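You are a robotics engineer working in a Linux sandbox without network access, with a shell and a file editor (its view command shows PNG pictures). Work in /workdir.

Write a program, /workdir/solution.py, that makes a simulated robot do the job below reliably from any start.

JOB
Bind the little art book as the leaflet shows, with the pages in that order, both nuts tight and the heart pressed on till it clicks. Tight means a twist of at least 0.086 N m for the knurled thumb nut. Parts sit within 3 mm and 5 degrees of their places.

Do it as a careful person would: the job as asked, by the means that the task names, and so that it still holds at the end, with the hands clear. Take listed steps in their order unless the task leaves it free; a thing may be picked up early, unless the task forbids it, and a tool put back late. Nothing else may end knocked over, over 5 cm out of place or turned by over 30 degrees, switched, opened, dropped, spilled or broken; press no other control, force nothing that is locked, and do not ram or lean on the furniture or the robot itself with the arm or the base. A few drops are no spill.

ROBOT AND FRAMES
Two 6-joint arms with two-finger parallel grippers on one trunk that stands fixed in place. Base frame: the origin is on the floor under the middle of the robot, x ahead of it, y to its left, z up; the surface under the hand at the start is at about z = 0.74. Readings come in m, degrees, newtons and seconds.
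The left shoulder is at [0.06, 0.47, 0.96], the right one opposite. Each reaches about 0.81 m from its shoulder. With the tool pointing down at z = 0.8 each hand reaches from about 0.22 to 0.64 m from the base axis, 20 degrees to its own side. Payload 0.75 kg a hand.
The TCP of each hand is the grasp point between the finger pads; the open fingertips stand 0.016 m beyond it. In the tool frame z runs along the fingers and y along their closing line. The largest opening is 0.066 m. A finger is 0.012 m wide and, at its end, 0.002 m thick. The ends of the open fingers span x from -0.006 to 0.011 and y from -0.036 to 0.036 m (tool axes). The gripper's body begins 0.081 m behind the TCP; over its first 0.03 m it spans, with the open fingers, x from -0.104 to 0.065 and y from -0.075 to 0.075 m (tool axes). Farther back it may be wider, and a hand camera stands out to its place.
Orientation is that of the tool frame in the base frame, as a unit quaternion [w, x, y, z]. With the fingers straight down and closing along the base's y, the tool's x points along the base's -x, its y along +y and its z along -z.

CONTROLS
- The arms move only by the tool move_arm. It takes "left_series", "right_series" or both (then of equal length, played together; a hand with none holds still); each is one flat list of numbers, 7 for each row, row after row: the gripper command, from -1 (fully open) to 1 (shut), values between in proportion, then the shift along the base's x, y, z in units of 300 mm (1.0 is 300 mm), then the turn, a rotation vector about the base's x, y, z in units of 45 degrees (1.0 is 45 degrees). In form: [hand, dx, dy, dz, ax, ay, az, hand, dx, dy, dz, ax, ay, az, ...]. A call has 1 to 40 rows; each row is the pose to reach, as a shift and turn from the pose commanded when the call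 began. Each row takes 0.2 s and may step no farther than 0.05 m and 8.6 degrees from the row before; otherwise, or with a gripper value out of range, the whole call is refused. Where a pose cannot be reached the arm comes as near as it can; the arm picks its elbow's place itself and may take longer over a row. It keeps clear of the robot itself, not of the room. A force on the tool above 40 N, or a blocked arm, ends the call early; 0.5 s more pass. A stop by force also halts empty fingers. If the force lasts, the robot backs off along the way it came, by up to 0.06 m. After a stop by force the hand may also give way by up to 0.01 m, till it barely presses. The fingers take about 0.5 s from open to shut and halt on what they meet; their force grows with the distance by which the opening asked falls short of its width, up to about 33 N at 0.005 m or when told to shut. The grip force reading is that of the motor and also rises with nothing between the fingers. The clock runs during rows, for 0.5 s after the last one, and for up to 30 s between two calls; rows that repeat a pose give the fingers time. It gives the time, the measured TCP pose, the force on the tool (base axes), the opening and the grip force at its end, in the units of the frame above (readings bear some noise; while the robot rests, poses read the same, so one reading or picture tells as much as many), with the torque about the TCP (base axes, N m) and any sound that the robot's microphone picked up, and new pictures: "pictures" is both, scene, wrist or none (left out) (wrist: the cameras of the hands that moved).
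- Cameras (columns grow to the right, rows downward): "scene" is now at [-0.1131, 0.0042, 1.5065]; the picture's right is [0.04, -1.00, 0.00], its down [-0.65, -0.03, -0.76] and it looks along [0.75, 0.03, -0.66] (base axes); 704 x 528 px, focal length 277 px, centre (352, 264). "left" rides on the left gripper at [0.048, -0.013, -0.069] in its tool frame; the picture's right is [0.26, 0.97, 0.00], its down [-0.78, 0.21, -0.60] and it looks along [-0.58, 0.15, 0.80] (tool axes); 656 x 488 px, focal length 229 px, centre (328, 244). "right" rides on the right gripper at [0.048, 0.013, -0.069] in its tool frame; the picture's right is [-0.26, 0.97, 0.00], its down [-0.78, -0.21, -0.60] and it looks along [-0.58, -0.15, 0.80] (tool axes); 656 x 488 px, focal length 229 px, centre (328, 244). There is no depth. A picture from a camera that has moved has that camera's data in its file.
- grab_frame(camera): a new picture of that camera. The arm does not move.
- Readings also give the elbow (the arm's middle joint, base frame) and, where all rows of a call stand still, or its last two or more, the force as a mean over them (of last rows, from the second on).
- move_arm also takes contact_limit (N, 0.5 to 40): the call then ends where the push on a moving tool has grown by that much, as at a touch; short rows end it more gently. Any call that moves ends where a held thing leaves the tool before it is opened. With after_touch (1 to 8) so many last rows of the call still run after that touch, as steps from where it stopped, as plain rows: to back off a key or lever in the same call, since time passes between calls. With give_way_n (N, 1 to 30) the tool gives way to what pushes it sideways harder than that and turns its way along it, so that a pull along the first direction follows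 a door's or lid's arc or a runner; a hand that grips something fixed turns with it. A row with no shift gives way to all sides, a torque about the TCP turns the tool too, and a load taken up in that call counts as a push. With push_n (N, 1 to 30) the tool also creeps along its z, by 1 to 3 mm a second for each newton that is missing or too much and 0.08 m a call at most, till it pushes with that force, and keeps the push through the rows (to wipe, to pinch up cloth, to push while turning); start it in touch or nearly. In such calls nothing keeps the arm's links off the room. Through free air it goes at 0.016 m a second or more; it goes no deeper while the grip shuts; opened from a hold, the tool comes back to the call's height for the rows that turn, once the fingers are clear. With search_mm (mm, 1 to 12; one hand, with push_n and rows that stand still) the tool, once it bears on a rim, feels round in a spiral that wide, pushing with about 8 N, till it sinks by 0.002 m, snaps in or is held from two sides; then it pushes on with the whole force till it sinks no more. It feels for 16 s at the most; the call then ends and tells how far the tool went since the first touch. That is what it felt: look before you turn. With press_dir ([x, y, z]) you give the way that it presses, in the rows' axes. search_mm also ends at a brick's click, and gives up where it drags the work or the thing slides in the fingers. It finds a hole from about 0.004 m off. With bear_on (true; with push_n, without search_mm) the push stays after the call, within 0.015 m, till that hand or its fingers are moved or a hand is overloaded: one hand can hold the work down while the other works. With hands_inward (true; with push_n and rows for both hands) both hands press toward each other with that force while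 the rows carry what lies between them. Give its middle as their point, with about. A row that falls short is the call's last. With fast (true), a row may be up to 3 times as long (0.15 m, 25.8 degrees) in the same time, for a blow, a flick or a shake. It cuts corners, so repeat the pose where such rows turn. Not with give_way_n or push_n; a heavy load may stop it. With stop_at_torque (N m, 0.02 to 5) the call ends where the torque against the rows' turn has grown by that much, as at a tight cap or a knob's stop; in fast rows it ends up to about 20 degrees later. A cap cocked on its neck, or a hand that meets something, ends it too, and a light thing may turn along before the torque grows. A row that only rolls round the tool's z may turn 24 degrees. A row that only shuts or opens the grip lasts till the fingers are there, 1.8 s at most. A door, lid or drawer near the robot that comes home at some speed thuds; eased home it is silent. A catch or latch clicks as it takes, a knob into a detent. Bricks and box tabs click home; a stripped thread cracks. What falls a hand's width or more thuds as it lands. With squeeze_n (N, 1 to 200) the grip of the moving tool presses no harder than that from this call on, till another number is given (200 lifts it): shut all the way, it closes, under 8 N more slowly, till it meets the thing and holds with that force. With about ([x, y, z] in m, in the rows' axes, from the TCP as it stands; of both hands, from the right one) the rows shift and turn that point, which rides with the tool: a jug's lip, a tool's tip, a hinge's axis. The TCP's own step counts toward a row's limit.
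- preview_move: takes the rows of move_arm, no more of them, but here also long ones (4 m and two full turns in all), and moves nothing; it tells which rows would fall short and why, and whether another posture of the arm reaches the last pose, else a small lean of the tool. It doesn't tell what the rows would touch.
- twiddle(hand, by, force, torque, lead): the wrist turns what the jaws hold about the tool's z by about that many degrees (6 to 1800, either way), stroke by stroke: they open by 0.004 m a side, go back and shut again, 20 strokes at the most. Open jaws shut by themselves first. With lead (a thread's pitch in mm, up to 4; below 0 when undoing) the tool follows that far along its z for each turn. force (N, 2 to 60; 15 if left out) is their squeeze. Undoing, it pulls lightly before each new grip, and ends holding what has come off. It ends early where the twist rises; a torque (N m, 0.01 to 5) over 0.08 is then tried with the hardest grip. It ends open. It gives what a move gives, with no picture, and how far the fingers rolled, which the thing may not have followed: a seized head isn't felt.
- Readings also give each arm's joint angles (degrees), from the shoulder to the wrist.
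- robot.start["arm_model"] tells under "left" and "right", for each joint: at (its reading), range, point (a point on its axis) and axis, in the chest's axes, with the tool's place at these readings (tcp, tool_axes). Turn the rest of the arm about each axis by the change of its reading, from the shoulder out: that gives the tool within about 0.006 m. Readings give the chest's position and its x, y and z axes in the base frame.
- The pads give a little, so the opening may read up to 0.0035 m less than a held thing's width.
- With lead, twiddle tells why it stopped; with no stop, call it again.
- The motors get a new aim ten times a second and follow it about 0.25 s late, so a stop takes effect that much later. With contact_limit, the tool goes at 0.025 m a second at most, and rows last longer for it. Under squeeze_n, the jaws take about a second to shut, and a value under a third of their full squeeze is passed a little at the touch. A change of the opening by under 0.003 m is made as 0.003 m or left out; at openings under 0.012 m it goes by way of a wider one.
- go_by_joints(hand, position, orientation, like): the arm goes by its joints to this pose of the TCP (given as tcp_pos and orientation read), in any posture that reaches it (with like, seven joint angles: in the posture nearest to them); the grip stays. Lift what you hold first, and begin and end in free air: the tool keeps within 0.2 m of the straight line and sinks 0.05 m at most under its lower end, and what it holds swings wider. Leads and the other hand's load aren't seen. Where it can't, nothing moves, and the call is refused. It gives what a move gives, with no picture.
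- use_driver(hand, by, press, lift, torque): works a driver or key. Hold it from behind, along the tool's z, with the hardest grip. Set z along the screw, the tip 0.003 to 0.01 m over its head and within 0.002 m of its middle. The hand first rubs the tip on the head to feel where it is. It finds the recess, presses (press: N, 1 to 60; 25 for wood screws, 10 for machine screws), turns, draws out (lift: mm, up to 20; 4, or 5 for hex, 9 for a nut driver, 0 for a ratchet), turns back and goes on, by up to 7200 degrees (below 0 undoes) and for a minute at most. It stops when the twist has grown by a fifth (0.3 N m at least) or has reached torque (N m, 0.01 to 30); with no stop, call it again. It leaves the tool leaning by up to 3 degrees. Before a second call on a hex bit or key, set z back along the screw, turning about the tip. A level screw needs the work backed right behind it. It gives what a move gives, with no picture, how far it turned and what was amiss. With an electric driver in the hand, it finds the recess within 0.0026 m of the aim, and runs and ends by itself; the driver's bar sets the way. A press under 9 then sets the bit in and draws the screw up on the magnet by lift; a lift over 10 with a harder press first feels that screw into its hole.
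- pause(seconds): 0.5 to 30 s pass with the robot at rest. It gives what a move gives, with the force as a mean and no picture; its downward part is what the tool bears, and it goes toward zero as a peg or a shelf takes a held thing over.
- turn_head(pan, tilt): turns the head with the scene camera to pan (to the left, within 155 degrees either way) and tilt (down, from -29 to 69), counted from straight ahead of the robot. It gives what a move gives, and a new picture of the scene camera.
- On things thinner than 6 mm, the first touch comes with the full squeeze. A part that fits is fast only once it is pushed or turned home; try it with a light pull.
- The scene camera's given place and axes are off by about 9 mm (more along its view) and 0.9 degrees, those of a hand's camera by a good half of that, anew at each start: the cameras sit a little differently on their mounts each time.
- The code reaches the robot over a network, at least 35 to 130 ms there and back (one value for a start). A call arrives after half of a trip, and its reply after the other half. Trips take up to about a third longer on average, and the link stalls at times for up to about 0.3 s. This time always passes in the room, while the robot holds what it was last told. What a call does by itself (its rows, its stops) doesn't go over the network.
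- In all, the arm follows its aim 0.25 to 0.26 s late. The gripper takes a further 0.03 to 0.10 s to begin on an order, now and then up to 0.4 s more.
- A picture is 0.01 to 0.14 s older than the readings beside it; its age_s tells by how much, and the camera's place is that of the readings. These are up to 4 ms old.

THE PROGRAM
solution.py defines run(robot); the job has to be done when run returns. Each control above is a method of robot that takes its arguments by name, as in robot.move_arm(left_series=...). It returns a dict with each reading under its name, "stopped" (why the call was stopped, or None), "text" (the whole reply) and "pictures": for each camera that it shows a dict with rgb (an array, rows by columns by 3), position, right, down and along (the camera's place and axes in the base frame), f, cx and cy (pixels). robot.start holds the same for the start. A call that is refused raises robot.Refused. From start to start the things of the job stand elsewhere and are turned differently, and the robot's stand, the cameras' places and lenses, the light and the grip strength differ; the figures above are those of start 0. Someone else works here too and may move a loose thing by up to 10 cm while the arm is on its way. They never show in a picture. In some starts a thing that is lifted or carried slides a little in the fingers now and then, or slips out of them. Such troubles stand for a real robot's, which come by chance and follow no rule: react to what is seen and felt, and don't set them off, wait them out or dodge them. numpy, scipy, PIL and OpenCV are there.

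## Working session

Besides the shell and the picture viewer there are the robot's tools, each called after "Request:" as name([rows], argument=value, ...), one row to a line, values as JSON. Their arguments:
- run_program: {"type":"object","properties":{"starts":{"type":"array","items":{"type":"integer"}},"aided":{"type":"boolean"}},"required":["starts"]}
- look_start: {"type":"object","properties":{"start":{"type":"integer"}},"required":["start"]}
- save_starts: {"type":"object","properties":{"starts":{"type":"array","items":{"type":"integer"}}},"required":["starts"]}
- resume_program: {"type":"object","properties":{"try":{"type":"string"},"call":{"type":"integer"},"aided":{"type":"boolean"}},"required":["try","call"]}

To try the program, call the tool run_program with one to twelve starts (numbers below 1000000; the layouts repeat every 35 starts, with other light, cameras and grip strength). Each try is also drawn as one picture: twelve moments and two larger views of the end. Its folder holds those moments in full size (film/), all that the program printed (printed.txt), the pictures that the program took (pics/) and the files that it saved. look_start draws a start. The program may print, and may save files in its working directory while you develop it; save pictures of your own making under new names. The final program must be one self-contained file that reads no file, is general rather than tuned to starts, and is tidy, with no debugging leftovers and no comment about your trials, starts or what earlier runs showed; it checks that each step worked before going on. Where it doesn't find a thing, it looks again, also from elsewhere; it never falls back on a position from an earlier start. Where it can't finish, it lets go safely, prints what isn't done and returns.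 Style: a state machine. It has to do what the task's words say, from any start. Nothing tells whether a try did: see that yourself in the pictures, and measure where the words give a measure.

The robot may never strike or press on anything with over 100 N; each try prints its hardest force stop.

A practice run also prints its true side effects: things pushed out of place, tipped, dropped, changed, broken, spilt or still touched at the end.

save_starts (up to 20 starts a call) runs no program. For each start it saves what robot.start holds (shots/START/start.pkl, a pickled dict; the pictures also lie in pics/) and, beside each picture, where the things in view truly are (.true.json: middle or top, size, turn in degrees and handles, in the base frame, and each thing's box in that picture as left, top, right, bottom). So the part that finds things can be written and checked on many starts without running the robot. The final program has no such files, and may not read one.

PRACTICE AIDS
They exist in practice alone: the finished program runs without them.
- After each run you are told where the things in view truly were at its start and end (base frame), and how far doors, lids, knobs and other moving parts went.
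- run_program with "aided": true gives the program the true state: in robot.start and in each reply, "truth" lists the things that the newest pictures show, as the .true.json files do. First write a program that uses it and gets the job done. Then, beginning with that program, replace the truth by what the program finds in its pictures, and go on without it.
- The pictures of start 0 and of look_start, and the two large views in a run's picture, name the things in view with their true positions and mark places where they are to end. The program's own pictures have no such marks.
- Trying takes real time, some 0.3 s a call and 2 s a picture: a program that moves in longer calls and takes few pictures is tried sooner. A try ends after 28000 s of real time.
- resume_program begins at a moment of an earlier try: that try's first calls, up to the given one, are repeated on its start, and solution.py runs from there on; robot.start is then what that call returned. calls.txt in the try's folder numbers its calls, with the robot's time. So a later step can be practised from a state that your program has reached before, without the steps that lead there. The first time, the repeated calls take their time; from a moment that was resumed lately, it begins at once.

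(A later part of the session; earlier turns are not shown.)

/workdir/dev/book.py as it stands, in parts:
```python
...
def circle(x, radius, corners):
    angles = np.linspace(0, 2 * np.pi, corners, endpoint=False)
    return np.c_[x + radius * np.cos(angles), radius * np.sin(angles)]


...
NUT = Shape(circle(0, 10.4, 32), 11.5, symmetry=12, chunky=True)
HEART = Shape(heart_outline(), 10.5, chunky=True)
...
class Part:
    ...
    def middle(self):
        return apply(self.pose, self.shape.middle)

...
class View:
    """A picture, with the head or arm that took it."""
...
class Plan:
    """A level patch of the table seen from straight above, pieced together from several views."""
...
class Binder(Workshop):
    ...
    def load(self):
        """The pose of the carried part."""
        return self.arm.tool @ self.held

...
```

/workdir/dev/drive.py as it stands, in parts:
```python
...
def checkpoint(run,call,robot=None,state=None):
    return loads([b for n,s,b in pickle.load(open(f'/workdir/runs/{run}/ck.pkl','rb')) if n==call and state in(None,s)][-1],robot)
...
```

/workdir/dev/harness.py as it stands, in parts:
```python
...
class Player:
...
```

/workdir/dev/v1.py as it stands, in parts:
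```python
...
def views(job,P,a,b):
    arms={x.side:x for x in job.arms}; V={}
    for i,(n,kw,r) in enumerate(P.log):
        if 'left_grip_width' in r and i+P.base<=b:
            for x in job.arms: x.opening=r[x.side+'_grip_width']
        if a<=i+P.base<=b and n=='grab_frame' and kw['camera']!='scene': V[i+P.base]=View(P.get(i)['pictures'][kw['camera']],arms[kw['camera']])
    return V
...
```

```bash
cd /workdir; sed -n 330,600p src/g_job.py; cat dev/drive.py dev/harness.py dev/build.py; cat solution.py
```

```text
                if angle is None:
                    raise Setback("the holes have missed the posts")
                arm.wiggle(angle)
        if self.part is self.front:
            arm.wiggle(2.5 * DEG)  # It ends where the posts widen, and may rest there on one side unfelt.
        self.let_go(self.stack_top @ over)
        return State.SEAT

    def on_posts(self, views, seat):
        """Find the board in work on the posts, on its seat or caught above it; None if it is not there."""
        fits = [fit(views, self.part, shift(z=rise) @ seat, ANYHOW, (12, 8, 4, 2, 2))
                for rise in np.arange(0, self.tips[2, 3] - seat[2, 3] + 5 * MM, 8 * MM)]
        pose, count, share = max(fits, key=lambda found: found[1])
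        log("  seated", count, share, gap(seat, pose)[:3] * 1000, gap(seat, pose)[3:] / DEG)  #DEV
        there = count >= 25 and share > 0.45 and distance(pose, seat) < 8 * MM and abs(gap(seat, pose)[5]) < 8 * DEG
        return pose if there else None

    def do_seat(self):
        """Check that a board has gone all the way down the posts, and help it if it has not."""
        part, over = self.part, self.facing(self.part.pose)
        seat = self.stack_top @ over

        def down(pose):
            return (apply(pose, POSTS)[:, 2] - seat[2, 3]).max() < 2.2 * MM

        self.take(self.arm or self.best_arm(part.middle)).set_opening(FULL_OPENING)
        views = [self.snap()]
        pose = self.on_posts(views, seat)
        if pose is None or not down(pose):
            views = self.book_views(apply(seat, part.shape.middle))
            pose = self.on_posts(views, seat)
        if pose is None:
            self.helps += 1
            return self.miss(part) if self.helps < 3 else State.LOCATE
        if down(pose):
            self.place_book(pose @ inverse(over))
            self.bind(part, over)
            self.find_posts(views[-1])
            self.steps = 0
            return State.PLAN
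        part.pose, part.lost, part.on_posts = pose, False, True
        self.helps += 1
        if self.helps > 2:
            return State.PLAN
        arm = self.touch(pose[:3, 3])
        for _ in range(2):
            arm.sink(arm.tool[2, 3] - seat[2, 3] - FINGERTIP[2] + 2 * MM)
            arm.wiggle(7 * DEG)
        arm.ease()
        arm.rise(self.clear_height())
        return State.SEAT

    def touch(self, point):
        """Bring the shut fingertips down on a point of the book. Returns the arm."""
        arm = self.take(self.best_arm(point))
        tool = turn("z", yaw_of(self.back.pose)) @ pointing((1 + arm.sign) * np.pi / 2)
        tool = shift(*point - tool[:3, :3] @ FINGERTIP) @ tool
        self.reach_round(tool, 0.0, 3 * MM)
        return arm

    # Nuts

    def do_screw(self):
        """Start a nut on its post, and try it with a light pull."""
        part, arm, post = self.part, self.arm, self.free_post
        seat = shift(*post) @ shift(z=NUT.thickness)
        over = inverse(self.tips) @ arm.wound_back(self.tips @ seat @ inverse(self.held)) @ self.held
        self.beside_posts(self.tips @ over, post[None])
        tips = self.aim_at_posts(self.in_hand(), post[None])
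        arm.home_in(shift(z=2 * MM) @ tips @ over, self.held, 0.6 * MM)
        arm.sink(4 * MM, 2 * MM)
        arm.roll(arm.roll_left, 10 * DEG, push_n=6)
        log("  started", gap(self.tips @ over, self.load)[:3] * 1000)  #DEV
        arm.take_aim()
        before, rest = self.find_book([self.snap()]), arm.tool[2, 3]
        for _ in range(5):
            if arm.tool[2, 3] - rest < 3.5 * MM:
                arm.creep([0, 0, 3 * MM])
        pulled, after = arm.tool[2, 3] - rest, self.find_book([self.snap()])
        lifted = apply(after, post)[2] - apply(before, post)[2]
        log("  pulled", pulled * 1000, lifted * 1000, arm.force)  #DEV
        if lifted < pulled / 2:
            raise Setback("the nut has not caught the thread")
        arm.sink(pulled, 3 * MM)
        self.settle(self.front, before)
        self.let_go(self.load)
        self.bind(part, shift(z=4 * MM) @ seat)
        self.slack[part], self.steps = 0, 0
        return State.PLAN

    def measure_nut(self):
        """Find the nut in work on the book. Returns the point of the cover under it, or None if it has come off."""
        part, arm = self.part, self.arm
        views = self.close_views(part.middle, arm.wound_back(part.pose @ holds(NUT)[0].tool))
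        self.settle(self.front, self.find_book(views))
        pose, count, share = fit(views, part, part.pose, np.array([0.7 * MM, 0.7 * MM, 2 * MM, 1e-4, 1e-4, 1e-4]), (6, 4, 2, 2))
        log("  nut", count, share, (inverse(self.front.pose) @ pose)[:3, 3] * 1000)  #DEV
        if count < 12 or marks_seen(views, part, pose) < 1:
            return None
        return np.r_[pose[:2, 3], self.front.pose[2, 3]]

    def do_tighten(self):
        """One stroke of the wrist: a light one while the nut runs free, a firm one near its seat."""
        part, hold, strokes = self.part, holds(NUT)[0], self.slack[self.part]
        arm = self.take(self.best_arm(part.middle))
        foot = self.measure_nut()
        if foot is None:
            self.slack.pop(part), self.seats.pop(part)
            return self.miss(part)
        tips_over_cover = (5.5 if strokes < LIGHT_STROKES else 1.5) * MM
        tool = shift(*foot) @ shift(z=FINGERTIP[2] + tips_over_cover) @ pointing(0)
        self.reach_round(arm.wound_back(tool), hold.opening, 4 * MM)
        arm.squeeze(200)
        if not arm.grips(hold.width):
            raise Setback("the nut is not between the fingers")
        self.slack[part] += 1
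        if strokes < LIGHT_STROKES:
            self.seats[part] = shift(z=-0.6 * MM) @ self.seats[part]
            if not arm.roll(arm.roll_left, 13 * DEG, push_n=6, stop_at_torque=0.08):
                self.slack[part] = LIGHT_STROKES
            arm.take_aim()
        elif self.firm_stroke():
            self.slack.pop(part)
            if part is list(self.seats)[-1]:
                self.slack = {nut: MOST_STROKES - 2 for nut in self.nuts if nut is not part and nut in self.seats}
        elif self.slack[part] >= MOST_STROKES:
            self.slack.pop(part)
            self.complaints.append("A nut is down, but has not been felt to be tight.")
        arm.release()
        arm.rise(30 * MM)
        return State.PLAN if self.slack else State.LOCATE

    def firm_stroke(self):
        """Hold the book down with the fingertips and turn on. Returns whether the nut is tight:
        it has stopped the wrist with the full twist three times running."""
        arm, stops = self.arm, 0
        arm.bear_down(16, 1.5 * MM)
        while stops < 3 and arm.roll_left > 20 * DEG:
            arm.bear_down(16)
            self.dev_nut("before")  #DEV
            angle, step = (20 * DEG, 3 * DEG) if stops else (arm.roll_left, 7 * DEG)
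            if arm.roll(angle, step, stop_at_torque=FULL_TWIST):
                self.dev_nut("free")  #DEV
                stops = 0
            else:
                self.dev_nut("stop")  #DEV
                stops += 1
                arm.take_aim()
        arm.bear_down(0)
        return stops == 3

    def dev_nut(self, tag):  #DEV
        arm = self.arm  #DEV
        tw = arm.twist  #DEV
        t = self.robot.grab_frame(camera=arm.side).get("truth", [])  #DEV
        log("  firm", tag, arm.side, round(arm.roll_left / DEG), "tw", tw, arm.force, arm.opening * 1000, arm.reply[arm.side + "_gripper_force"], arm.tool[:3, 3] * 1000,  #DEV
            [x["yaw"] for x in t if "front" in x["name"] or "nut" in x["name"] and np.hypot(*(x["centre"][:2] - arm.tool[:2, 3])) < 0.02])  #DEV

    # The heart

    def push_till_click(self, forces):
        arm = self.arm
        for force in forces:
            arm.bear_down(force)
            log("  push", force, arm.force, arm.tool[:3, 3] * 1000, [l for l in arm.reply["text"].split("\n") if not l.startswith(("left", "right", "chest", "head", "t:"))])  #DEV
            if arm.clicks > self.clicks:
                break
        arm.bear_down(0)

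    def do_press(self):
        """Set the heart on its stud and push it home, as hard as the grip on it allows."""
        arm = self.arm
        self.travel(shift(z=35 * MM) @ self.front.pose @ HEART_SEAT @ inverse(self.held))
        cover = self.find_book([self.in_hand()])
        self.settle(self.front, cover)
        seat, self.clicks = cover @ HEART_SEAT, arm.clicks
        found = []  #DEV
        for dx, dy in (0, 0), (0, 2.4), (0, 1.2), (0, -1.2), (0, 3.6), (0, 4.8), (1.5, 1.2), (-1.5, 1.2):  #DEV
            s = seat @ shift(dx * MM, dy * MM)  #DEV
            arm.home_in(shift(z=STUD[2] + 2 * MM) @ s, self.held, 0.6 * MM)  #DEV
            at = (inverse(seat) @ self.load)[:3, 3] * 1000  #DEV
            short = self.lower(s[2, 3] - 1 * MM, 1.5 * MM)  #DEV
            log("  probe", dx, dy, at, (inverse(seat) @ self.load)[:3, 3] * 1000, arm.force, arm.clicks - self.clicks)  #DEV
            found.append((short, dx, dy))  #DEV
            if arm.clicks > self.clicks:  #DEV
                break  #DEV
            arm.ease()  #DEV
            self.travel(shift(z=35 * MM) @ seat @ inverse(self.held))  #DEV
            cover = self.find_book([self.in_hand()])  #DEV
            self.settle(self.front, cover)  #DEV
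            seat = cover @ HEART_SEAT  #DEV
        seat = seat @ shift(*np.array(min(found)[1:]) * MM)  #DEV
        if arm.clicks == self.clicks:  #DEV
            arm.home_in(shift(z=STUD[2] + 2 * MM) @ seat, self.held, 0.6 * MM)
            short = self.lower(seat[2, 3], 2 * MM)
            log("  heart", min(found), short * 1000, gap(seat, self.load)[:3] * 1000)  #DEV
            self.push_till_click((8, 12, 16, 20, 24))
        self.clicked = arm.clicks > self.clicks
        self.let_go(seat)
        return State.CHECK

    def do_check(self):
        """See that the heart sits as it should, and press on its top if it has not clicked yet."""
        part = self.heart
        views = self.book_views(part.middle)
        cover = self.find_book(views)
        self.settle(self.front, cover)
        seat = cover @ HEART_SEAT
        pose, count, share = fit(views, part, seat, np.array([5 * MM, 5 * MM, 2 * MM, 0.02, 0.02, 0.2]), (12, 8, 4, 2, 2))
        off = gap(np.eye(4), inverse(seat) @ pose)
        log("  check", self.clicked, count, share, off[:3] * 1000, off[3:] / DEG)  #DEV
        self.helps += 1
        if self.clicked or self.helps > 1:
            self.bind(part, HEART_SEAT)
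            return State.PLAN
        arm = self.touch(apply(pose, HEART.middle / 2))
        self.clicks = arm.clicks
        self.push_till_click((12, 18, 24, 30, 36))
        self.clicked = arm.clicks > self.clicks
        arm.rise(self.clear_height())
        return State.CHECK

    # Trouble and the end

    def do_recover(self):
        """With the part still in hand: try again, then put it back, then lay it down on the spot.
        With an empty hand: get clear and look at what has happened."""
        if self.failed is State.SURVEY:
            return State.SURVEY
        arm, part = self.take(self.arm or self.arms[0]), self.carried
        if self.setbacks == 1 or part is None:
            self.trouble = arm.tool[:3, 3]
        if part and arm.grips(self.move.hold.width):
            if self.setbacks <= 3:
                arm.rise(self.clear_height())
                if self.setbacks == 3:
                    self.move = replace(self.move, target=part.pose, way=Way.SET_DOWN)
                return self.delivery()
            self.lower(TABLE_TOP + part.shape.thickness)
        if part:
            part.pose = level(*self.load[:2, 3], MAT_TOP + part.shape.thickness, yaw_of(self.load))
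            self.carried, part.lost, self.trouble = None, True, part.middle
        if arm.grip == 1:
            arm.release()
        arm.rise(self.clear_height())
        if self.part is None:
            return State.PLAN
        return State.SEAT if self.part.pose is not None and self.over_posts(self.part) else State.SEARCH

    def do_finish(self):
        with contextlib.suppress(Setback, self.robot.Refused):
            if self.carried:
                self.lower(TABLE_TOP + self.carried.shape.thickness)
                self.let_go(self.load)
            if self.arm:
                self.take(self.arm)
                self.park()
        left = [part.name for part in self.loose] + ["tightening of a nut"] * len(self.slack)
        print(*self.complaints, "Not done: " + ", ".join(left) + "." if left else "The book is bound.")
        return State.DONE


def run(robot):
    binder, state = Binder(robot), State.SURVEY
    while state is not State.DONE:
        state = binder.step(state)
"""dev only: runs the state machine with checkpoints, so that resume_program can go on from one."""
import sys; sys.path.insert(0,'/workdir/dev')
import book, pickle, traceback, os, io, time
from book import *
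from harness import Recorder
SH={k:getattr(book,k) for k in('PAGE','SPACER','FRONT_COVER','BACK_COVER','NUT','HEART')}
class Pk(pickle.Pickler):
    def persistent_id(s,o):
        if isinstance(o,Recorder): return 'robot'
        if isinstance(o,Shape): return [k for k,v in SH.items() if v is o][0]
        if isinstance(o,Relief): return ('relief',__import__('zlib').compress(o.heights.tobytes(),1))
        if isinstance(o,State): return ('state',o.name)
def loads(b,robot):
    class U(pickle.Unpickler):
        def persistent_load(s,k):
            if k=='robot': return robot
            if k[0]=='state': return State[k[1]]
            if k[0]=='relief':
                r=Relief(); r.heights=np.frombuffer(__import__('zlib').decompress(k[1]),np.float32).reshape(r.heights.shape).copy(); return r
            return SH[k]
    return U(io.BytesIO(b)).load()
def dumps(o):
    f=io.BytesIO(); Pk(f).dump(o); return f.getvalue()
def checkpoint(run,call,robot=None,state=None):
    return loads([b for n,s,b in pickle.load(open(f'/workdir/runs/{run}/ck.pkl','rb')) if n==call and state in(None,s)][-1],robot)
def drive(robot,resume=None,stop=lambda job,state:False,after=None,before=None):
    robot=Recorder(robot); base=0; cks=[]; t0=time.time()
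    if resume:
        base=resume[1]; job,state=checkpoint(*resume[:2],robot,*resume[2:])
        for k,v in Binder(robot).__dict__.items(): job.__dict__.setdefault(k,v)
    else: job,state=Binder(robot),State.SURVEY
    try:
        if before: state=before(job,state) or state
        while state is not State.DONE and not stop(job,state):
            state=job.step(state)
            n=base+len(robot.log)-1; cks.append((n,state.name,dumps((job,state)))); log('@',n,state.name,int(time.time()-t0))
        if after: after(job)
    except Exception:
        log(traceback.format_exc()); print(traceback.format_exc()[-300:])
    finally:
        open('base','w').write(str(base)); robot.save(); pickle.dump(cks,open('ck.pkl','wb'))
"""dev only: records what the robot replies, and plays it back offline."""
import pickle, numpy as np, cv2, os, sys, time, traceback
def strip(r):
    r=dict(r)
    if r.get('pictures'): r['pictures']={k:{a:b for a,b in p.items() if a!='rgb'} for k,p in r['pictures'].items()}
    return r
class Recorder:
    def __init__(s,robot):
        s._r=robot; s.start=robot.start; s.Refused=robot.Refused; s.log=[('start',{},strip(robot.start))]
    def __getattr__(s,name):
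        f=getattr(s._r,name)
        def call(**kw):
            try: r=f(**kw)
            except s.Refused as e:
                s.log.append((name,kw,{'refused':str(e)})); raise
            s.log.append((name,kw,strip(r))); return r
        return call
    def save(s): pickle.dump(s.log,open('rec.pkl','wb'))
class End(BaseException): pass
class Player:
    class Refused(Exception): pass
    def __init__(s,d,upto=None,then=None):
        s.d=d; s.log=pickle.load(open(d+'/rec.pkl','rb')); s.i=0; s.index(); s.start=s.get(0); s.upto=upto or len(s.log)-1; s.then=then
        if then: s.Refused=then.Refused
    def index(s):
        import glob
        s.files={}
        for cam in('left','right','scene'):
            fs=sorted(glob.glob(f'{s.d}/pics/*_{cam}.png'),key=lambda f:int(os.path.basename(f).split('_')[0]))
            ids=[i for i,(n,kw,r) in enumerate(s.log) if cam in (r.get('pictures') or {})]
            if len(fs)!=len(ids): print('picture count differs',cam,len(fs),len(ids))
            s.files.update({(i,cam):f for i,f in zip(ids,fs)})
    def get(s,i):
        r=dict(s.log[i][2])
        if r.get('pictures'): r['pictures']={k:dict(p,rgb=cv2.imread(s.files[i,k])[...,::-1].copy()) for k,p in r['pictures'].items()}
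        return r
    def __getattr__(s,name):
        def call(**kw):
            s.i+=1
            if s.i>s.upto:
                if s.then: return getattr(s.then,name)(**kw)
                raise End()
            if s.log[s.i][0]!=name: print('replay differs at',s.i,name,s.log[s.i][0]); raise End()
            if 'refused' in s.log[s.i][2]: raise s.Refused(s.log[s.i][2]['refused'])
            return s.get(s.i)
        return call
import glob
open('/workdir/dev/book.py','w').write('\n\n'.join(open(f).read() for f in sorted(glob.glob('/workdir/src/*.py'))))
import sys; sys.path.insert(0,'/workdir/dev')
from drive import *
def run(robot): drive(robot)
```

```bash
cd /workdir/dev; cat q5.py; cat v1.py; cat m1.py; cat q4.py; ls -la /tmp/q5*.pkl
```

```text
from v1 import *
import book,glob,sys; book.log=lambda *a:None
from harness import End
from drive import loads
def colours_at(views,pose,points):
    S=[v.sample(v.pixels(apply(inverse(v.camera)@pose,points))[None]) for v in views]
    return np.concatenate([c[k] for c,k in S])
def pal(c,n): return book.likeness(c,n+('zz',)).mean() if len(c) else np.nan
def ring(x,r): return np.c_[circle(x,r,8),np.zeros(8)]*MM
TITLE=lattice([*range(-48,-16,2),*range(17,49,2)],(-31,-29,-27),[0]); PLAIN=lattice(range(-48,49,8),(-43,-14,-8),[0])
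def tests(V,part,pose):
    sh=part.shape
    if sh in(PAGE,SPACER):
        r=[]
        for x in -36,36:
            a,b=colours_at(V,pose,ring(x,1.3)),colours_at(V,pose,ring(x,5.5))
            r.append(np.linalg.norm(np.log(a+.15)-np.median(np.log(b+.15),0),axis=1).mean() if len(a) and len(b) else np.nan)
        return [np.nanmin(r),pal(colours_at(V,pose,np.r_[ring(-36,5.5),ring(36,5.5),ring(0,5.5)]),part.colours)]
    if sh is FRONT_COVER:
        t,p=colours_at(V,pose,TITLE),colours_at(V,pose,PLAIN)
        return [pal(t,('white','wood')),pal(t,('dark',)),pal(p,('dark',)),pal(p,('dark','black'))]
    if sh is BACK_COVER:
        p=colours_at(V,pose,PLAIN); return [pal(colours_at(V,pose,MARKS[sh][0]),('brass',)),pal(p,('dark',)),pal(p,('dark','black'))]
    return [pal(colours_at(V,pose,MARKS[sh][0]),MARKS[sh][1])]
rows=[]; ofit=book.fit; oex=book.examine; last=[]
def fit2(views,part,*a):
    r=ofit(views,part,*a); last[:]=[views,r]; return r
def ex(views,part,guess):
    last.clear(); res=oex(views,part,guess)
    if last:
        V,(pose,count,share)=last
        if share>.35 and count>=12:
            m=apply(pose,part.shape.middle); key=part.name.split()[-1] if 'cover' not in part.name else part.name
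            T=[t for k in range(max(0,P.i-14 if st!='SURVEY' else 0),P.i+1) for t in P.log[k][2].get('truth',[]) if key in t['name']]
            ok=any(np.linalg.norm(m[:2]-off-t['centre'][:2])<.007 and (part.shape in(NUT,HEART) or abs(wrap(2*(yaw_of(pose)-t['yaw']*DEG)))<.15) for t in T)
            flip=pose@shift(*part.shape.middle)@turn('z',np.pi)@shift(*-part.shape.middle)
            rows.append((name,P.i,st,part.name,ok,part.on_posts,len(V),count,share,tests(V,part,pose),tests(V,part,flip),m))
    return res
book.fit=fit2; book.examine=ex
import warnings; warnings.simplefilter('ignore')
for s in sys.argv[2:]:
    name=f'036_start{s}'; run='/workdir/runs/'+name; cks=pickle.load(open(run+'/ck.pkl','rb')); P=Player(run)
    job,_=loads(cks[0][2],P); T=P.log[0][2]['truth']
    off=np.mean([p.middle[:2] for p in job.pages],0)-np.mean([t['centre'][:2] for t in T if 'page' in t['name']],0)
    st='SURVEY'; P.i=0; Binder(P).step(State.SURVEY); ns=0
    for n,st,b in cks:
        if st in('LOOK','LOCATE','SEARCH'):
            ns+=st=='SEARCH'
            if st=='SEARCH' and ns>3: continue
            P.i=n; job,state=loads(b,P)
            try: job.step(state)
            except End: pass
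pickle.dump(rows,open(sys.argv[1],'wb'))
from m1 import *
from drive import checkpoint
import book; book.log=lambda *a: print(*[np.round(x, 2) if isinstance(x, (np.ndarray, float, np.floating)) else x for x in a])
def at(run,call,state=None):
    """job at a checkpoint with a Player that goes on from there"""
    import glob; run=glob.glob(f'/workdir/runs/{run}*')[0].split('/')[-1]
    P=Player(f'/workdir/runs/{run}'); cks=pickle.load(open(f'/workdir/runs/{run}/ck.pkl','rb')); base=cks[-1][0]-len(P.log)+1
    base=int(open(f'/workdir/runs/{run}/base').read()) if os.path.exists(f'/workdir/runs/{run}/base') else 0
    P.i=call-base; P.base=base; job,st=checkpoint(run,call,P,state); return job,st,P
def views(job,P,a,b):
    arms={x.side:x for x in job.arms}; V={}
    for i,(n,kw,r) in enumerate(P.log):
        if 'left_grip_width' in r and i+P.base<=b:
            for x in job.arms: x.opening=r[x.side+'_grip_width']
        if a<=i+P.base<=b and n=='grab_frame' and kw['camera']!='scene': V[i+P.base]=View(P.get(i)['pictures'][kw['camera']],arms[kw['camera']])
    return V
def truth(P,i,*names): return [t for t in P.log[i-P.base][2].get('truth',[]) if any(n in t['name'] for n in names)]
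import os
import sys; sys.path.insert(0,'/workdir/dev')
from book import *
from harness import Player
import pickle
np.set_printoptions(linewidth=200,suppress=True,precision=2)
def load(d):
    P=Player(d); c=pickle.load(open(d+'/cal.pkl','rb')); arms={k:Arm(P,k) for k in('left','right')}; head=Head()
    for b,f,g in zip((head,*arms.values()),c['flaws'],c['grey']): b.flaws=f; b.grey=g
    V={i:View(P.get(i)['pictures'][kw['camera']],arms[kw['camera']]) for i,(n,kw,r) in enumerate(P.log) if n=='grab_frame'}
    return P,arms,V,c['n']
def crop(v,X,R,size=260,lines=()):
    cam=inverse(v.camera); u=v.pixels(apply(cam,X)); r=229*R/apply(cam,X)[2]; k=size/2/r
    M=np.array([[k,0,size/2-k*u[0]],[0,k,size/2-k*u[1]]]); im=cv2.warpAffine(v.rgb,M,(size,size),flags=cv2.INTER_CUBIC)
    for L in lines:
        p=(v.pixels(apply(cam,L))-u)*k+size/2
        for q in p: cv2.circle(im,tuple(np.round(q).astype(int)),1,(0,255,255),-1)
    return im
def sheet(ims,cols,f='/tmp/m.png'):
    ims=list(ims); ims+=[ims[0]*0]*(-len(ims)%cols); cv2.imwrite(f,np.vstack([np.hstack(ims[i:i+cols]) for i in range(0,len(ims),cols)])[...,::-1])
if __name__=='__main__':
    P,arms,V,n=load('runs/013_start14'); C=[v for i,v in V.items() if i>=n]; print(len(C),[a.flaws.round(3) for a in arms.values()])
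    for k,v in enumerate(C): cv2.imwrite(f'/tmp/c{k:02d}.png',v.rgb[...,::-1])
from v1 import *
import book; book.log=lambda *a:None
old=book.likeness
def pal(colours,names):
    return old(colours,names+('zz',))
for s in 0,1,4,7,11,14,15,17:
    run=f'036_start{s}'; cks=pickle.load(open(f'/workdir/runs/{run}/ck.pkl','rb')); n=cks[0][0]
    P=Player(f'/workdir/runs/{run}'); P.base=0; job,st=checkpoint(run,n,P); V=list(views(job,P,0,n).values())
    i=[k for k,x in enumerate(P.log) if x[0]=='turn_head'][0]; S=View(P.get(i)['pictures']['scene'],job.head)
    T=P.log[0][2]['truth']; low,high=np.min([p.middle for p in job.pages],0),np.max([p.middle for p in job.pages],0); patch=low[:2]-(.12,.3),high[:2]+(.17,.15)
    off=np.mean([p.middle[:2] for p in job.pages],0)-np.mean([t['centre'][:2] for t in T if 'page' in t['name']],0)
    plan=Plan(V+[S],*patch,.756,.002); line=f'{s:3d}'
    for part,key in (job.spacers[0],'spacer'),(job.back,'back'),(job.front,'front'):
        taken=plan.grid[...,0]<.19
        for p in job.pages: taken|=plan.within(p.shape,p.pose,.001)
        for f in (lambda c,n:(np.clip(old(c,n),0,1)+pal(c,n))/2),(lambda c,n:np.clip(old(c,n),0,1)):
            book.likeness=f; C=plan.spot(part,12,taken); tr=[];fa=[]
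            for k,(sc,pose) in enumerate(C):
                m=apply(pose,part.shape.middle)[:2]-off
                ok=any(key in t['name'] and np.linalg.norm(m-t['centre'][:2])<.012 and abs(wrap(2*(yaw_of(pose)-t['yaw']*DEG)))<.4 for t in T)
                cover=key!='spacer' and any('cover' in t['name'] and np.linalg.norm(m-t['centre'][:2])<.012 for t in T)
                if ok: tr.append(sc)
                elif not cover: fa.append(sc)
            line+=f' | {key} {len(tr)} {min(tr,default=0):.2f} {max(fa):.2f}'
    book.likeness=old; print(line)
-rw-r--r-- 1 agent agent 30944 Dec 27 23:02 /tmp/q5a.pkl
-rw-r--r-- 1 agent agent 66087 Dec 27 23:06 /tmp/q5b.pkl
```

```bash
cd /workdir/dev; cat > q6.py <<'EOF'
import pickle, numpy as np, collections
np.set_printoptions(linewidth=200,suppress=True,precision=2)
R=pickle.load(open('/tmp/q5a.pkl','rb'))+pickle.load(open('/tmp/q5b.pkl','rb'))
print(len(R))
G=collections.defaultdict(list)
for r in R:
    k=r[3] if 'page' not in r[3] else 'page'
    if r[7]>=12 and r[8]>0.4: G[k,r[4],r[5]].append(r)
for k in sorted(G):
    T=np.array([r[9] for r in G[k]]); F=np.array([r[10] for r in G[k]])
    print(k,len(T))
    print('   share',np.percentile([r[8] for r in G[k]],[0,2,10,50,90,100]),'count',np.percentile([r[7] for r in G[k]],[0,2,10,50,90,100]))
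    for j in range(T.shape[1]):
        print('   t',j,np.nanpercentile(T[:,j],[0,2,10,50,90,98,100]),' flipped',np.nanpercentile(F[:,j],[0,2,10,50,90,98,100]))
EOF
python3 q6.py
```

```text
515
('back cover', True, False) 43
   share [0.6  0.66 0.75 0.86 0.93 0.94] count [ 37.    75.64 104.   125.   314.6  367.  ]
   t 0 [0.23 0.31 0.33 0.51 0.74 0.76 0.8 ]  flipped [0.   0.   0.   0.   0.01 0.02 0.03]
   t 1 [0.27 0.3  0.45 0.7  0.79 0.82 0.83]  flipped [0.23 0.28 0.46 0.69 0.78 0.79 0.8 ]
   t 2 [0.8  0.8  0.86 0.93 0.97 0.97 0.98]  flipped [0.74 0.79 0.85 0.92 0.95 0.96 0.96]
('front cover', False, False) 3
   share [0.48 0.48 0.48 0.49 0.52 0.52] count [182.   182.24 183.2  188.   193.6  195.  ]
   t 0 [0.21 0.23 0.28 0.57 0.61 0.62 0.62]  flipped [0.02 0.02 0.02 0.02 0.28 0.33 0.35]
   t 1 [0.1  0.1  0.1  0.1  0.26 0.29 0.29]  flipped [0.29 0.3  0.34 0.53 0.56 0.57 0.57]
   t 2 [0.35 0.35 0.38 0.51 0.54 0.54 0.55]  flipped [0.21 0.21 0.22 0.23 0.3  0.32 0.32]
   t 3 [0.39 0.4  0.43 0.62 0.69 0.7  0.71]  flipped [0.26 0.26 0.27 0.29 0.33 0.34 0.35]
('front cover', False, True) 1
   share [0.48 0.48 0.48 0.48 0.48 0.48] count [68. 68. 68. 68. 68. 68.]
   t 0 [0.04 0.04 0.04 0.04 0.04 0.04 0.04]  flipped [0.03 0.03 0.03 0.03 0.03 0.03 0.03]
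   t 1 [0.27 0.27 0.27 0.27 0.27 0.27 0.27]  flipped [0.39 0.39 0.39 0.39 0.39 0.39 0.39]
   t 2 [0.35 0.35 0.35 0.35 0.35 0.35 0.35]  flipped [0.35 0.35 0.35 0.35 0.35 0.35 0.35]
   t 3 [0.53 0.53 0.53 0.53 0.53 0.53 0.53]  flipped [0.49 0.49 0.49 0.49 0.49 0.49 0.49]
('front cover', True, False) 21
   share [0.57 0.57 0.59 0.68 0.88 0.93] count [ 75.   81.4 102.  156.  220.  284. ]
   t 0 [0.6  0.61 0.63 0.69 0.76 0.79 0.79]  flipped [0.   0.01 0.01 0.01 0.01 0.01 0.01]
   t 1 [0.05 0.05 0.07 0.09 0.13 0.14 0.14]  flipped [0.64 0.67 0.73 0.8  0.85 0.85 0.86]
   t 2 [0.68 0.68 0.72 0.8  0.85 0.86 0.86]  flipped [0.43 0.43 0.46 0.49 0.58 0.6  0.61]
   t 3 [0.78 0.79 0.83 0.91 0.93 0.95 0.96]  flipped [0.49 0.49 0.5  0.57 0.65 0.66 0.67]
('front cover', True, True) 2
   share [0.92 0.92 0.92 0.92 0.92 0.93] count [130.   130.14 130.7  133.5  136.3  137.  ]
   t 0 [0.56 0.56 0.56 0.58 0.59 0.59 0.6 ]  flipped [0.02 0.02 0.02 0.02 0.03 0.03 0.03]
   t 1 [0.19 0.19 0.19 0.19 0.19 0.19 0.19]  flipped [0.62 0.62 0.62 0.62 0.63 0.63 0.63]
   t 2 [0.69 0.69 0.69 0.7  0.7  0.7  0.7 ]  flipped [0.43 0.43 0.44 0.45 0.46 0.47 0.47]
   t 3 [0.88 0.88 0.88 0.89 0.9  0.9  0.9 ]  flipped [0.48 0.48 0.48 0.5  0.52 0.52 0.52]
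('heart', False, False) 19
   share [0.47 0.48 0.49 0.64 0.73 0.74] count [ 39.   46.2  59.8  99.  129.6 133. ]
   t 0 [0.56 0.56 0.74 0.95 0.98 0.99 0.99]  flipped [0.51 0.53 0.63 0.74 0.79 0.84 0.85]
('nut', False, False) 52
   share [0.47 0.48 0.58 0.74 0.85 1.  ] count [ 36.   40.   42.1  96.5 154.  163. ]
   t 0 [0.48 0.56 0.62 0.72 0.8  0.85 0.87]  flipped [0.48 0.56 0.62 0.72 0.8  0.85 0.87]
('page', True, False) 183
   share [0.62 0.65 0.68 0.77 0.92 0.99] count [ 73.  98. 139. 210. 341. 420.]
   t 0 [0.11 0.14 0.72 1.37 1.92 2.13 2.31]  flipped [0.06 0.07 0.1  0.2  0.46 1.62 1.74]
   t 1 [0.6  0.66 0.81 0.97 0.99 0.99 1.  ]  flipped [0.42 0.55 0.63 0.8  0.89 0.99 0.99]
('page', True, True) 11
   share [0.72 0.73 0.77 0.86 0.89 0.91] count [ 44.   44.2  45.  133.  148.  155. ]
   t 0 [0.69 0.74 0.94 1.06 1.36 1.37 1.38]  flipped [0.11 0.11 0.11 0.13 0.39 0.68 0.76]
   t 1 [0.88 0.88 0.9  0.92 0.94 0.97 0.97]  flipped [0.66 0.66 0.67 0.77 0.92 0.92 0.92]
('spacer', False, False) 25
   share [0.4  0.41 0.41 0.53 0.57 0.75] count [ 33.    44.52  62.    91.   185.   264.  ]
   t 0 [0.01 0.01 0.02 0.09 0.25 0.25 0.25]  flipped [0.01 0.01 0.02 0.09 0.25 0.25 0.25]
   t 1 [0.03 0.03 0.06 0.7  0.83 0.89 0.93]  flipped [0.03 0.03 0.06 0.7  0.83 0.89 0.93]
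('spacer', True, False) 130
   share [0.71 0.75 0.8  0.94 0.97 0.99] count [112.   116.16 125.   253.5  392.3  426.  ]
   t 0 [0.54 1.16 1.74 2.46 2.89 3.07 3.35]  flipped [0.54 1.16 1.74 2.46 2.89 3.07 3.35]
   t 1 [0.32 0.46 0.67 0.83 0.91 0.92 0.92]  flipped [0.32 0.46 0.67 0.83 0.91 0.92 0.92]
('spacer', True, True) 4
   share [0.43 0.43 0.43 0.45 0.72 0.83] count [ 35.   40.4  62.  129.  152.6 161. ]
   t 0 [0.7  0.7  0.7  0.77 1.26 1.4  1.44]  flipped [0.7  0.7  0.7  0.77 1.26 1.4  1.44]
   t 1 [0.37 0.37 0.38 0.42 0.64 0.71 0.73]  flipped [0.37 0.37 0.38 0.42 0.64 0.71 0.73]
```

```bash
cd /workdir/dev; cat >> q6.py <<'EOF'
print()
for k in ('page',True,False),('page',True,True):
    A=np.array([[max(r[9][0],r[10][0]),min(r[9][0],r[10][0])] for r in G[k]]); print(np.percentile(A,[0,2,10,50,90,98,100],axis=0).T)
    for r in G[k]:
        hi,lo=max(r[9][0],r[10][0]),min(r[9][0],r[10][0])
        if hi<0.75 or lo>0.5 or r[9][0]<r[10][0]: print(r[:9],np.array(r[9]),np.array(r[10]))
for k in ('spacer',True,False),('spacer',True,True):
    for r in G[k]:
        if r[9][0]<1.2: print(r[:9],np.array(r[9]))
for k in ('heart',False,False),('nut',False,False):
    for r in G[k]:
        if r[8]<.6: print(r[:9],np.array(r[9]),np.array(r[10]),r[11]*1000)
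EOF
python3 q6.py | tail -n +45
```

```text
('spacer', False, False) 25
   share [0.4  0.41 0.41 0.53 0.57 0.75] count [ 33.    44.52  62.    91.   185.   264.  ]
   t 0 [0.01 0.01 0.02 0.09 0.25 0.25 0.25]  flipped [0.01 0.01 0.02 0.09 0.25 0.25 0.25]
   t 1 [0.03 0.03 0.06 0.7  0.83 0.89 0.93]  flipped [0.03 0.03 0.06 0.7  0.83 0.89 0.93]
('spacer', True, False) 130
   share [0.71 0.75 0.8  0.94 0.97 0.99] count [112.   116.16 125.   253.5  392.3  426.  ]
   t 0 [0.54 1.16 1.74 2.46 2.89 3.07 3.35]  flipped [0.54 1.16 1.74 2.46 2.89 3.07 3.35]
   t 1 [0.32 0.46 0.67 0.83 0.91 0.92 0.92]  flipped [0.32 0.46 0.67 0.83 0.91 0.92 0.92]
('spacer', True, True) 4
   share [0.43 0.43 0.43 0.45 0.72 0.83] count [ 35.   40.4  62.  129.  152.6 161. ]
   t 0 [0.7  0.7  0.7  0.77 1.26 1.4  1.44]  flipped [0.7  0.7  0.7  0.77 1.26 1.4  1.44]
   t 1 [0.37 0.37 0.38 0.42 0.64 0.71 0.73]  flipped [0.37 0.37 0.38 0.42 0.64 0.71 0.73]

[[0.61 0.8  0.99 1.38 1.92 2.13 2.31]
 [0.06 0.07 0.1  0.19 0.3  0.46 0.46]]
('036_start1', 581, 'LOOK', 'green page', True, False, 2, np.int64(155), np.float64(0.9393939393939394)) [0.61 1.  ] [0.14 0.81]
('036_start11', 628, 'LOOK', 'green page', True, False, 2, np.int64(162), np.float64(0.9642857142857143)) [0.74 1.  ] [0.19 0.82]
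('036_start14', 638, 'LOOK', 'green page', True, False, 2, np.int64(150), np.float64(0.9375)) [0.71 1.  ] [0.12 0.82]
('036_start17', 205, 'SEARCH', 'red page', True, False, 2, np.int64(98), np.float64(0.6666666666666666)) [0.11 0.75] [1.14 0.99]
('036_start17', 205, 'SEARCH', 'red page', True, False, 2, np.int64(98), np.float64(0.6666666666666666)) [0.11 0.75] [1.14 0.99]
('036_start17', 205, 'SEARCH', 'red page', True, False, 2, np.int64(98), np.float64(0.6666666666666666)) [0.11 0.75] [1.14 0.99]
('036_start17', 229, 'SEARCH', 'blue page', True, False, 6, np.int64(278), np.float64(0.6847290640394089)) [0.27 0.83] [1.62 0.99]
('036_start17', 229, 'SEARCH', 'red page', True, False, 4, np.int64(210), np.float64(0.7070707070707071)) [0.2  0.84] [1.17 0.99]
('036_start17', 229, 'SEARCH', 'blue page', True, False, 6, np.int64(278), np.float64(0.6847290640394089)) [0.27 0.83] [1.62 0.99]
('036_start17', 229, 'SEARCH', 'red page', True, False, 4, np.int64(210), np.float64(0.7070707070707071)) [0.2  0.84] [1.17 0.99]
('036_start17', 229, 'SEARCH', 'blue page', True, False, 6, np.int64(278), np.float64(0.6847290640394089)) [0.27 0.83] [1.62 0.99]
('036_start17', 229, 'SEARCH', 'red page', True, False, 4, np.int64(210), np.float64(0.7070707070707071)) [0.2  0.84] [1.17 0.99]
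('036_start17', 229, 'SEARCH', 'blue page', True, False, 5, np.int64(254), np.float64(0.7075208913649025)) [0.32 0.81] [1.74 0.99]
('036_start17', 278, 'SEARCH', 'blue page', True, False, 6, np.int64(278), np.float64(0.6847290640394089)) [0.27 0.83] [1.62 0.99]
('036_start17', 278, 'SEARCH', 'red page', True, False, 6, np.int64(325), np.float64(0.6756756756756757)) [0.14 0.85] [0.82 0.99]
('036_start17', 278, 'SEARCH', 'blue page', True, False, 6, np.int64(278), np.float64(0.6847290640394089)) [0.27 0.83] [1.62 0.99]
('036_start17', 278, 'SEARCH', 'red page', True, False, 6, np.int64(325), np.float64(0.6756756756756757)) [0.14 0.85] [0.82 0.99]
('036_start17', 278, 'SEARCH', 'blue page', True, False, 6, np.int64(278), np.float64(0.6847290640394089)) [0.27 0.83] [1.62 0.99]
('036_start17', 278, 'SEARCH', 'red page', True, False, 6, np.int64(325), np.float64(0.6756756756756757)) [0.14 0.85] [0.82 0.99]
('036_start17', 278, 'SEARCH', 'blue page', True, False, 6, np.int64(309), np.float64(0.6851441241685144)) [0.27 0.82] [1.53 0.99]
[[0.69 0.74 0.94 1.06 1.36 1.37 1.38]
 [0.11 0.11 0.11 0.13 0.39 0.68 0.76]]
('036_start1', 705, 'LOCATE', 'red page', True, True, 2, np.int64(148), np.float64(0.891566265060241)) [0.69 0.91] [0.22 0.75]
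('036_start11', 785, 'SEARCH', 'green page', True, True, 1, np.int64(49), np.float64(0.9074074074074074)) [1.36 0.93] [0.76 0.76]
('036_start1', 78, 'SURVEY', 'spacer', True, False, 6, np.int64(290), np.float64(0.7988980716253443)) [0.92 0.91]
('036_start1', 78, 'SURVEY', 'spacer', True, False, 6, np.int64(292), np.float64(0.7411167512690355)) [1.16 0.89]
('036_start11', 785, 'SEARCH', 'spacer', True, False, 4, np.int64(179), np.float64(0.7458333333333333)) [1.2  0.43]
('036_start11', 785, 'SEARCH', 'spacer', True, False, 4, np.int64(179), np.float64(0.7458333333333333)) [1.2  0.43]
('036_start17', 120, 'SEARCH', 'spacer', True, False, 3, np.int64(157), np.float64(0.785)) [0.54 0.91]
('036_start17', 120, 'SEARCH', 'spacer', True, False, 2, np.int64(112), np.float64(0.7943262411347518)) [1.17 0.92]
('036_start1', 336, 'LOCATE', 'spacer', True, True, 2, np.int64(125), np.float64(0.8333333333333334)) [0.71 0.73]
('036_start7', 669, 'SEARCH', 'spacer', True, True, 1, np.int64(35), np.float64(0.4666666666666667)) [0.7  0.37]
('036_start7', 742, 'SEARCH', 'spacer', True, True, 5, np.int64(161), np.float64(0.4270557029177719)) [0.83 0.4 ]
('036_start7', 742, 'SEARCH', 'heart', False, False, 6, np.int64(105), np.float64(0.5706521739130435)) [0.97] [0.73] [352.35 159.15 756.12]
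('036_start15', 78, 'SURVEY', 'heart', False, False, 6, np.int64(88), np.float64(0.4731182795698925)) [0.58] [0.51] [206.05  54.85 753.87]
('036_start17', 78, 'SURVEY', 'heart', False, False, 6, np.int64(99), np.float64(0.5561797752808989)) [0.95] [0.72] [292.69 278.62 757.15]
('036_start17', 120, 'SEARCH', 'heart', False, False, 4, np.int64(60), np.float64(0.5454545454545454)) [0.92] [0.64] [292.82 278.24 757.42]
('036_start17', 157, 'SEARCH', 'heart', False, False, 6, np.int64(80), np.float64(0.49382716049382713)) [0.94] [0.73] [292.65 278.52 757.02]
('036_start17', 229, 'SEARCH', 'heart', False, False, 4, np.int64(59), np.float64(0.5267857142857143)) [0.97] [0.76] [292.86 278.71 757.39]
('036_start17', 278, 'SEARCH', 'heart', False, False, 6, np.int64(84), np.float64(0.49411764705882355)) [0.96] [0.73] [292.44 279.13 756.97]
('036_start1', 78, 'SURVEY', 'nut', False, False, 6, np.int64(113), np.float64(0.5885416666666666)) [0.57] [0.57] [349.22 158.84 756.94]
('036_start7', 693, 'SEARCH', 'nut', False, False, 6, np.int64(109), np.float64(0.5677083333333334)) [0.72] [0.72] [512.43 379.25 757.34]
('036_start7', 693, 'SEARCH', 'nut', False, False, 5, np.int64(76), np.float64(0.5205479452054794)) [0.68] [0.68] [449.86 221.81 756.59]
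('036_start7', 742, 'SEARCH', 'nut', False, False, 6, np.int64(111), np.float64(0.578125)) [0.72] [0.72] [512.47 379.14 757.35]
('036_start7', 742, 'SEARCH', 'nut', False, False, 6, np.int64(84), np.float64(0.47191011235955055)) [0.66] [0.66] [449.52 221.73 756.8 ]
('036_start17', 157, 'SEARCH', 'nut', False, False, 6, np.int64(105), np.float64(0.5965909090909091)) [0.74] [0.74] [575.96 235.51 755.78]
('036_start17', 278, 'SEARCH', 'nut', False, False, 5, np.int64(76), np.float64(0.475)) [0.78] [0.78] [575.77 235.79 756.49]
('036_start17', 278, 'SEARCH', 'nut', False, False, 6, np.int64(110), np.float64(0.582010582010582)) [0.72] [0.72] [280.09 350.31 756.52]
```

```bash
cd /workdir/dev; cat > q7.py <<'EOF'
from v1 import *
import book; book.log=lambda *a:None
run='036_start15'; cks=pickle.load(open(f'/workdir/runs/{run}/ck.pkl','rb')); n=cks[0][0]
P=Player(f'/workdir/runs/{run}'); P.base=0; job,st=checkpoint(run,n,P); V=list(views(job,P,0,n).values())
i=[k for k,x in enumerate(P.log) if x[0]=='turn_head'][0]; S=View(P.get(i)['pictures']['scene'],job.head)
plan=Plan(V+[S],(.15,-.35),(.75,.65),.756,.001)
im=np.clip(plan.colours*100,0,255).astype(np.uint8)
for p in job.parts:
    if p.pose is not None and p.shape in (NUT,HEART):
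        print(p.name,p.middle*1000,p.lost)
        q=((p.middle[:2]-plan.low)/plan.cell).astype(int); cv2.circle(im,tuple(q),22,(0,255,255),1)
cv2.imwrite('/tmp/m.png',np.transpose(im,(1,0,2))[::-1,::-1,::-1])
for n,s,b in cks[-8:]:
    job,_=checkpoint(run,n,P,s); print(n,s,job.heart.middle*1000,job.heart.lost)
EOF
python3 q7.py
```

```text
nut [476.61 319.98 757.31] False
nut [297.81 168.04 757.57] False
heart [206.08  54.79 753.95] False
1063 PICK [206.23  52.69 753.78] False
1075 SCREW [206.23  52.69 753.78] False
1101 RECOVER [206.23  52.69 753.78] False
1102 SCREW [206.23  52.69 753.78] False
1105 RECOVER [206.23  52.69 753.78] False
1108 SEARCH [206.23  52.69 753.78] False
1173 FINISH [206.55  52.67 754.31] False
1174 DONE [206.55  52.67 754.31] False
```

View /tmp/m.png

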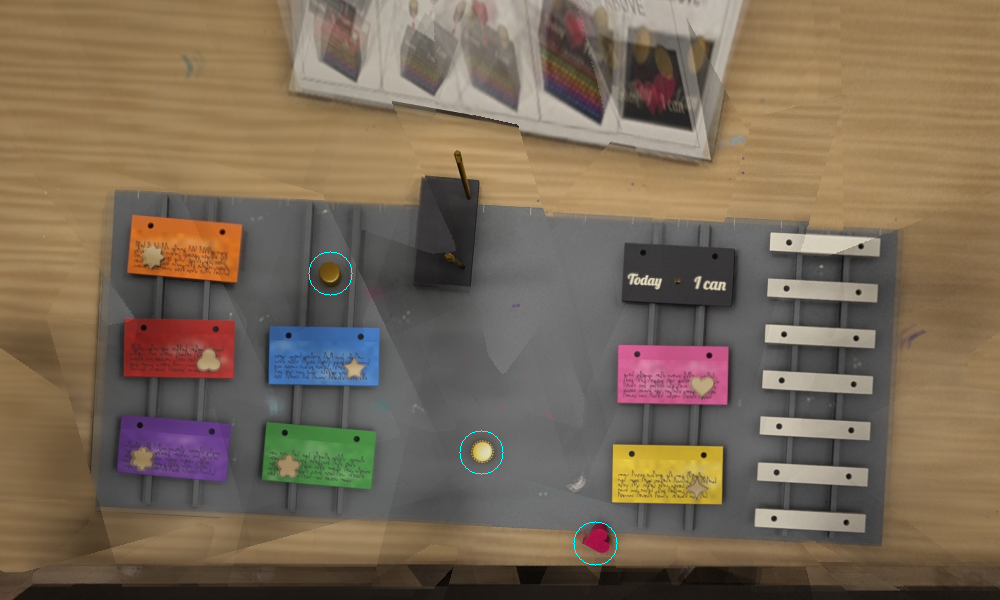

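```bash
cd /workdir; cat dev/s1.py; python3 dev/s1.py 036 | head -130; cat dev/ed.py; cat dev/show.sh
```

```text
import re,sys,glob,numpy as np
rows=[]
for f in sorted(sum([glob.glob(f'runs/{a}*/notes.txt') for a in sys.argv[1:]],[])):
    cur=None; part=side=None
    for l in open(f):
        n=[float(x) for x in re.findall(r'-?\d+\.?\d*',l)]
        if l.startswith('PLAN'): part=l.split()[1]; side='L' if ' left ' in l else 'R'
        if l.startswith('@'):
            st=l.split()[2]
            if cur and st not in('SEAT',) and 'seat' in cur or cur and st in('RECOVER','SEARCH'): rows.append(cur); cur=None
            if st=='THREAD': cur=dict(f=f.split('/')[1],part=part,side=side,call=n[0],homed=[],caught=[])
        elif cur is not None:
            if 'homed' in l and 'seat' not in cur: cur['homed'].append(n)
            if 'caught' in l: cur['caught'].append(n)
            if l.startswith('  posts') and not cur['homed']: cur['posts']=n
            if 'seated' in l: cur.setdefault('seat',[]).append(n)
print(len(rows))
for side in 'LR':
  for kind in('spacer','front','page'):
    R=[r for r in rows if r['side']==side and (r['part'] if r['part'] in('spacer','front') else 'page')==kind]
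    if not R: continue
    first=[r['caught'][0][3] if r['caught'] else None for r in R]
    print(side,kind,len(R),'free',sum(x is None for x in first),'tips',sum(x is not None and x<3 for x in first),'ledge',sum(x is not None and 3<=x<9 for x in first),'deep',sum(x is not None and x>=9 for x in first),
      'wiggles',np.bincount([len(r['caught']) for r in R]),'tries',np.bincount([len(r['homed']) for r in R]),'helps',np.bincount([len(r.get('seat',[])) for r in R]))
H=np.array([h[1:3] for r in rows for h in r['homed']]); print('homed mean',H.mean(0),'sd',H.std(0),'<.6',np.mean(np.hypot(*H.T)<.6))
if __name__=='__main__':
  for r in rows:
    if r['caught'] and r['caught'][0][3]<3: print(r['f'],r['call'],r['part'],r['side'],'posts',r['posts'][1:],'homed',r['homed'][-1][1:3],r['homed'][-1][6],[tuple(c[1:4]) for c in r['caught']])
90
L spacer 13 free 9 tips 0 ledge 4 deep 0 wiggles [9 2 2] tries [0 8 3 2] helps [ 0 13]
L page 36 free 23 tips 1 ledge 9 deep 3 wiggles [23  9  3  1] tries [ 0 20  8  8] helps [ 0 35  1]
R spacer 31 free 11 tips 8 ledge 9 deep 3 wiggles [11  9  4  3  2  2] tries [ 1 14  8  8] helps [ 4 26  1]
R front 3 free 3 tips 0 ledge 0 deep 0 wiggles [3] tries [0 3] helps [0 3]
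R page 7 free 5 tips 1 ledge 1 deep 0 wiggles [5 2] tries [0 4 2 1] helps [0 7]
homed mean [0.09412162 0.16878378] sd [0.47500346 0.52437853] <.6 0.5202702702702703
036_start11 181.0 spacer R posts [0.62, 0.07, 0.39, -0.82, -0.36] homed [-0.11, -0.42] 0.01 [(-1.03, -0.38, -1.09), (-2.58, -0.73, 5.4), (-1.45, 0.42, 29.28)]
036_start11 269.0 spacer R posts [0.62, -0.52, -0.3, -0.91, -0.44] homed [-0.96, -0.48] -0.12 [(-0.64, -1.88, -1.42), (-0.4, -2.59, -1.19), (-1.79, -3.37, -0.67), (-4.49, -5.16, 0.22)]
036_start11 423.0 spacer R posts [0.85, -0.03, 0.79, -1.34, -0.02] homed [0.0, 0.15] 0.12 [(-0.55, -0.1, -1.6), (-1.1, 0.86, 15.49), (-0.99, 1.84, 21.32), (-0.7, 2.13, 33.55)]
036_start11 507.0 spacer R posts [0.74, -0.1, 0.39, -0.84, -0.42] homed [-0.33, 0.13] -0.02 [(-0.77, -0.52, -0.6), (-0.77, 0.26, 5.56)]
036_start14 374.0 pink R posts [0.91, -0.04, 0.49, -1.18, 0.39] homed [-0.72, -0.22] 0.19 [(-2.14, -0.69, -1.29)]
036_start14 422.0 spacer R posts [0.74, 0.1, -0.12, -1.13, 0.02] homed [-0.18, -0.21] 0.16 [(-0.28, -0.27, -0.62), (-0.02, 1.21, 5.12), (-0.89, 1.89, 27.57)]
036_start14 531.0 spacer R posts [0.79, -0.23, 0.76, -0.29, -0.36] homed [-0.57, 0.04] 0.37 [(-1.45, -1.45, 0.24)]
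036_start14 809.0 spacer R posts [0.85, -0.03, 0.18, -0.96, -0.52] homed [0.01, -0.2] 0.07 [(-1.31, -0.67, -0.45)]
036_start15 397.0 spacer R posts [0.71, 0.88, 0.99, -0.16, 0.76] homed [0.29, -0.01] -0.11 [(-0.13, -0.31, -0.08), (-0.24, 0.75, 15.8), (-0.57, 1.69, 30.36)]
036_start7 624.0 red L posts [0.53, -0.94, 0.02, -2.02, -0.42] homed [0.32, 1.15] -0.12 [(-0.77, -1.13, -0.81), (-3.06, -2.39, 1.08), (-1.66, -1.59, 5.96)]
def edit(p,*pairs):
    p='/workdir/src/'+p; s=open(p).read()
    for a,b in pairs:
        assert s.count(a)==1,(p,a,s.count(a)); s=s.replace(a,b)
    open(p,'w').write(s)
def between(p,a,b,new):
    p='/workdir/src/'+p; s=open(p).read(); assert s.count(a)==1,(a,s.count(a)); i=s.index(a); j=s.index(b,i+1); open(p,'w').write(s[:i]+new+s[j:])
#!/bin/bash
# show.sh run [extra pattern to drop]
grep -v "  home \|examine\|lifted\|seen\|sunk\|gripped${2:+\|$2}" /workdir/runs/$1*/notes.txt | cut -c1-${W:-150}
```

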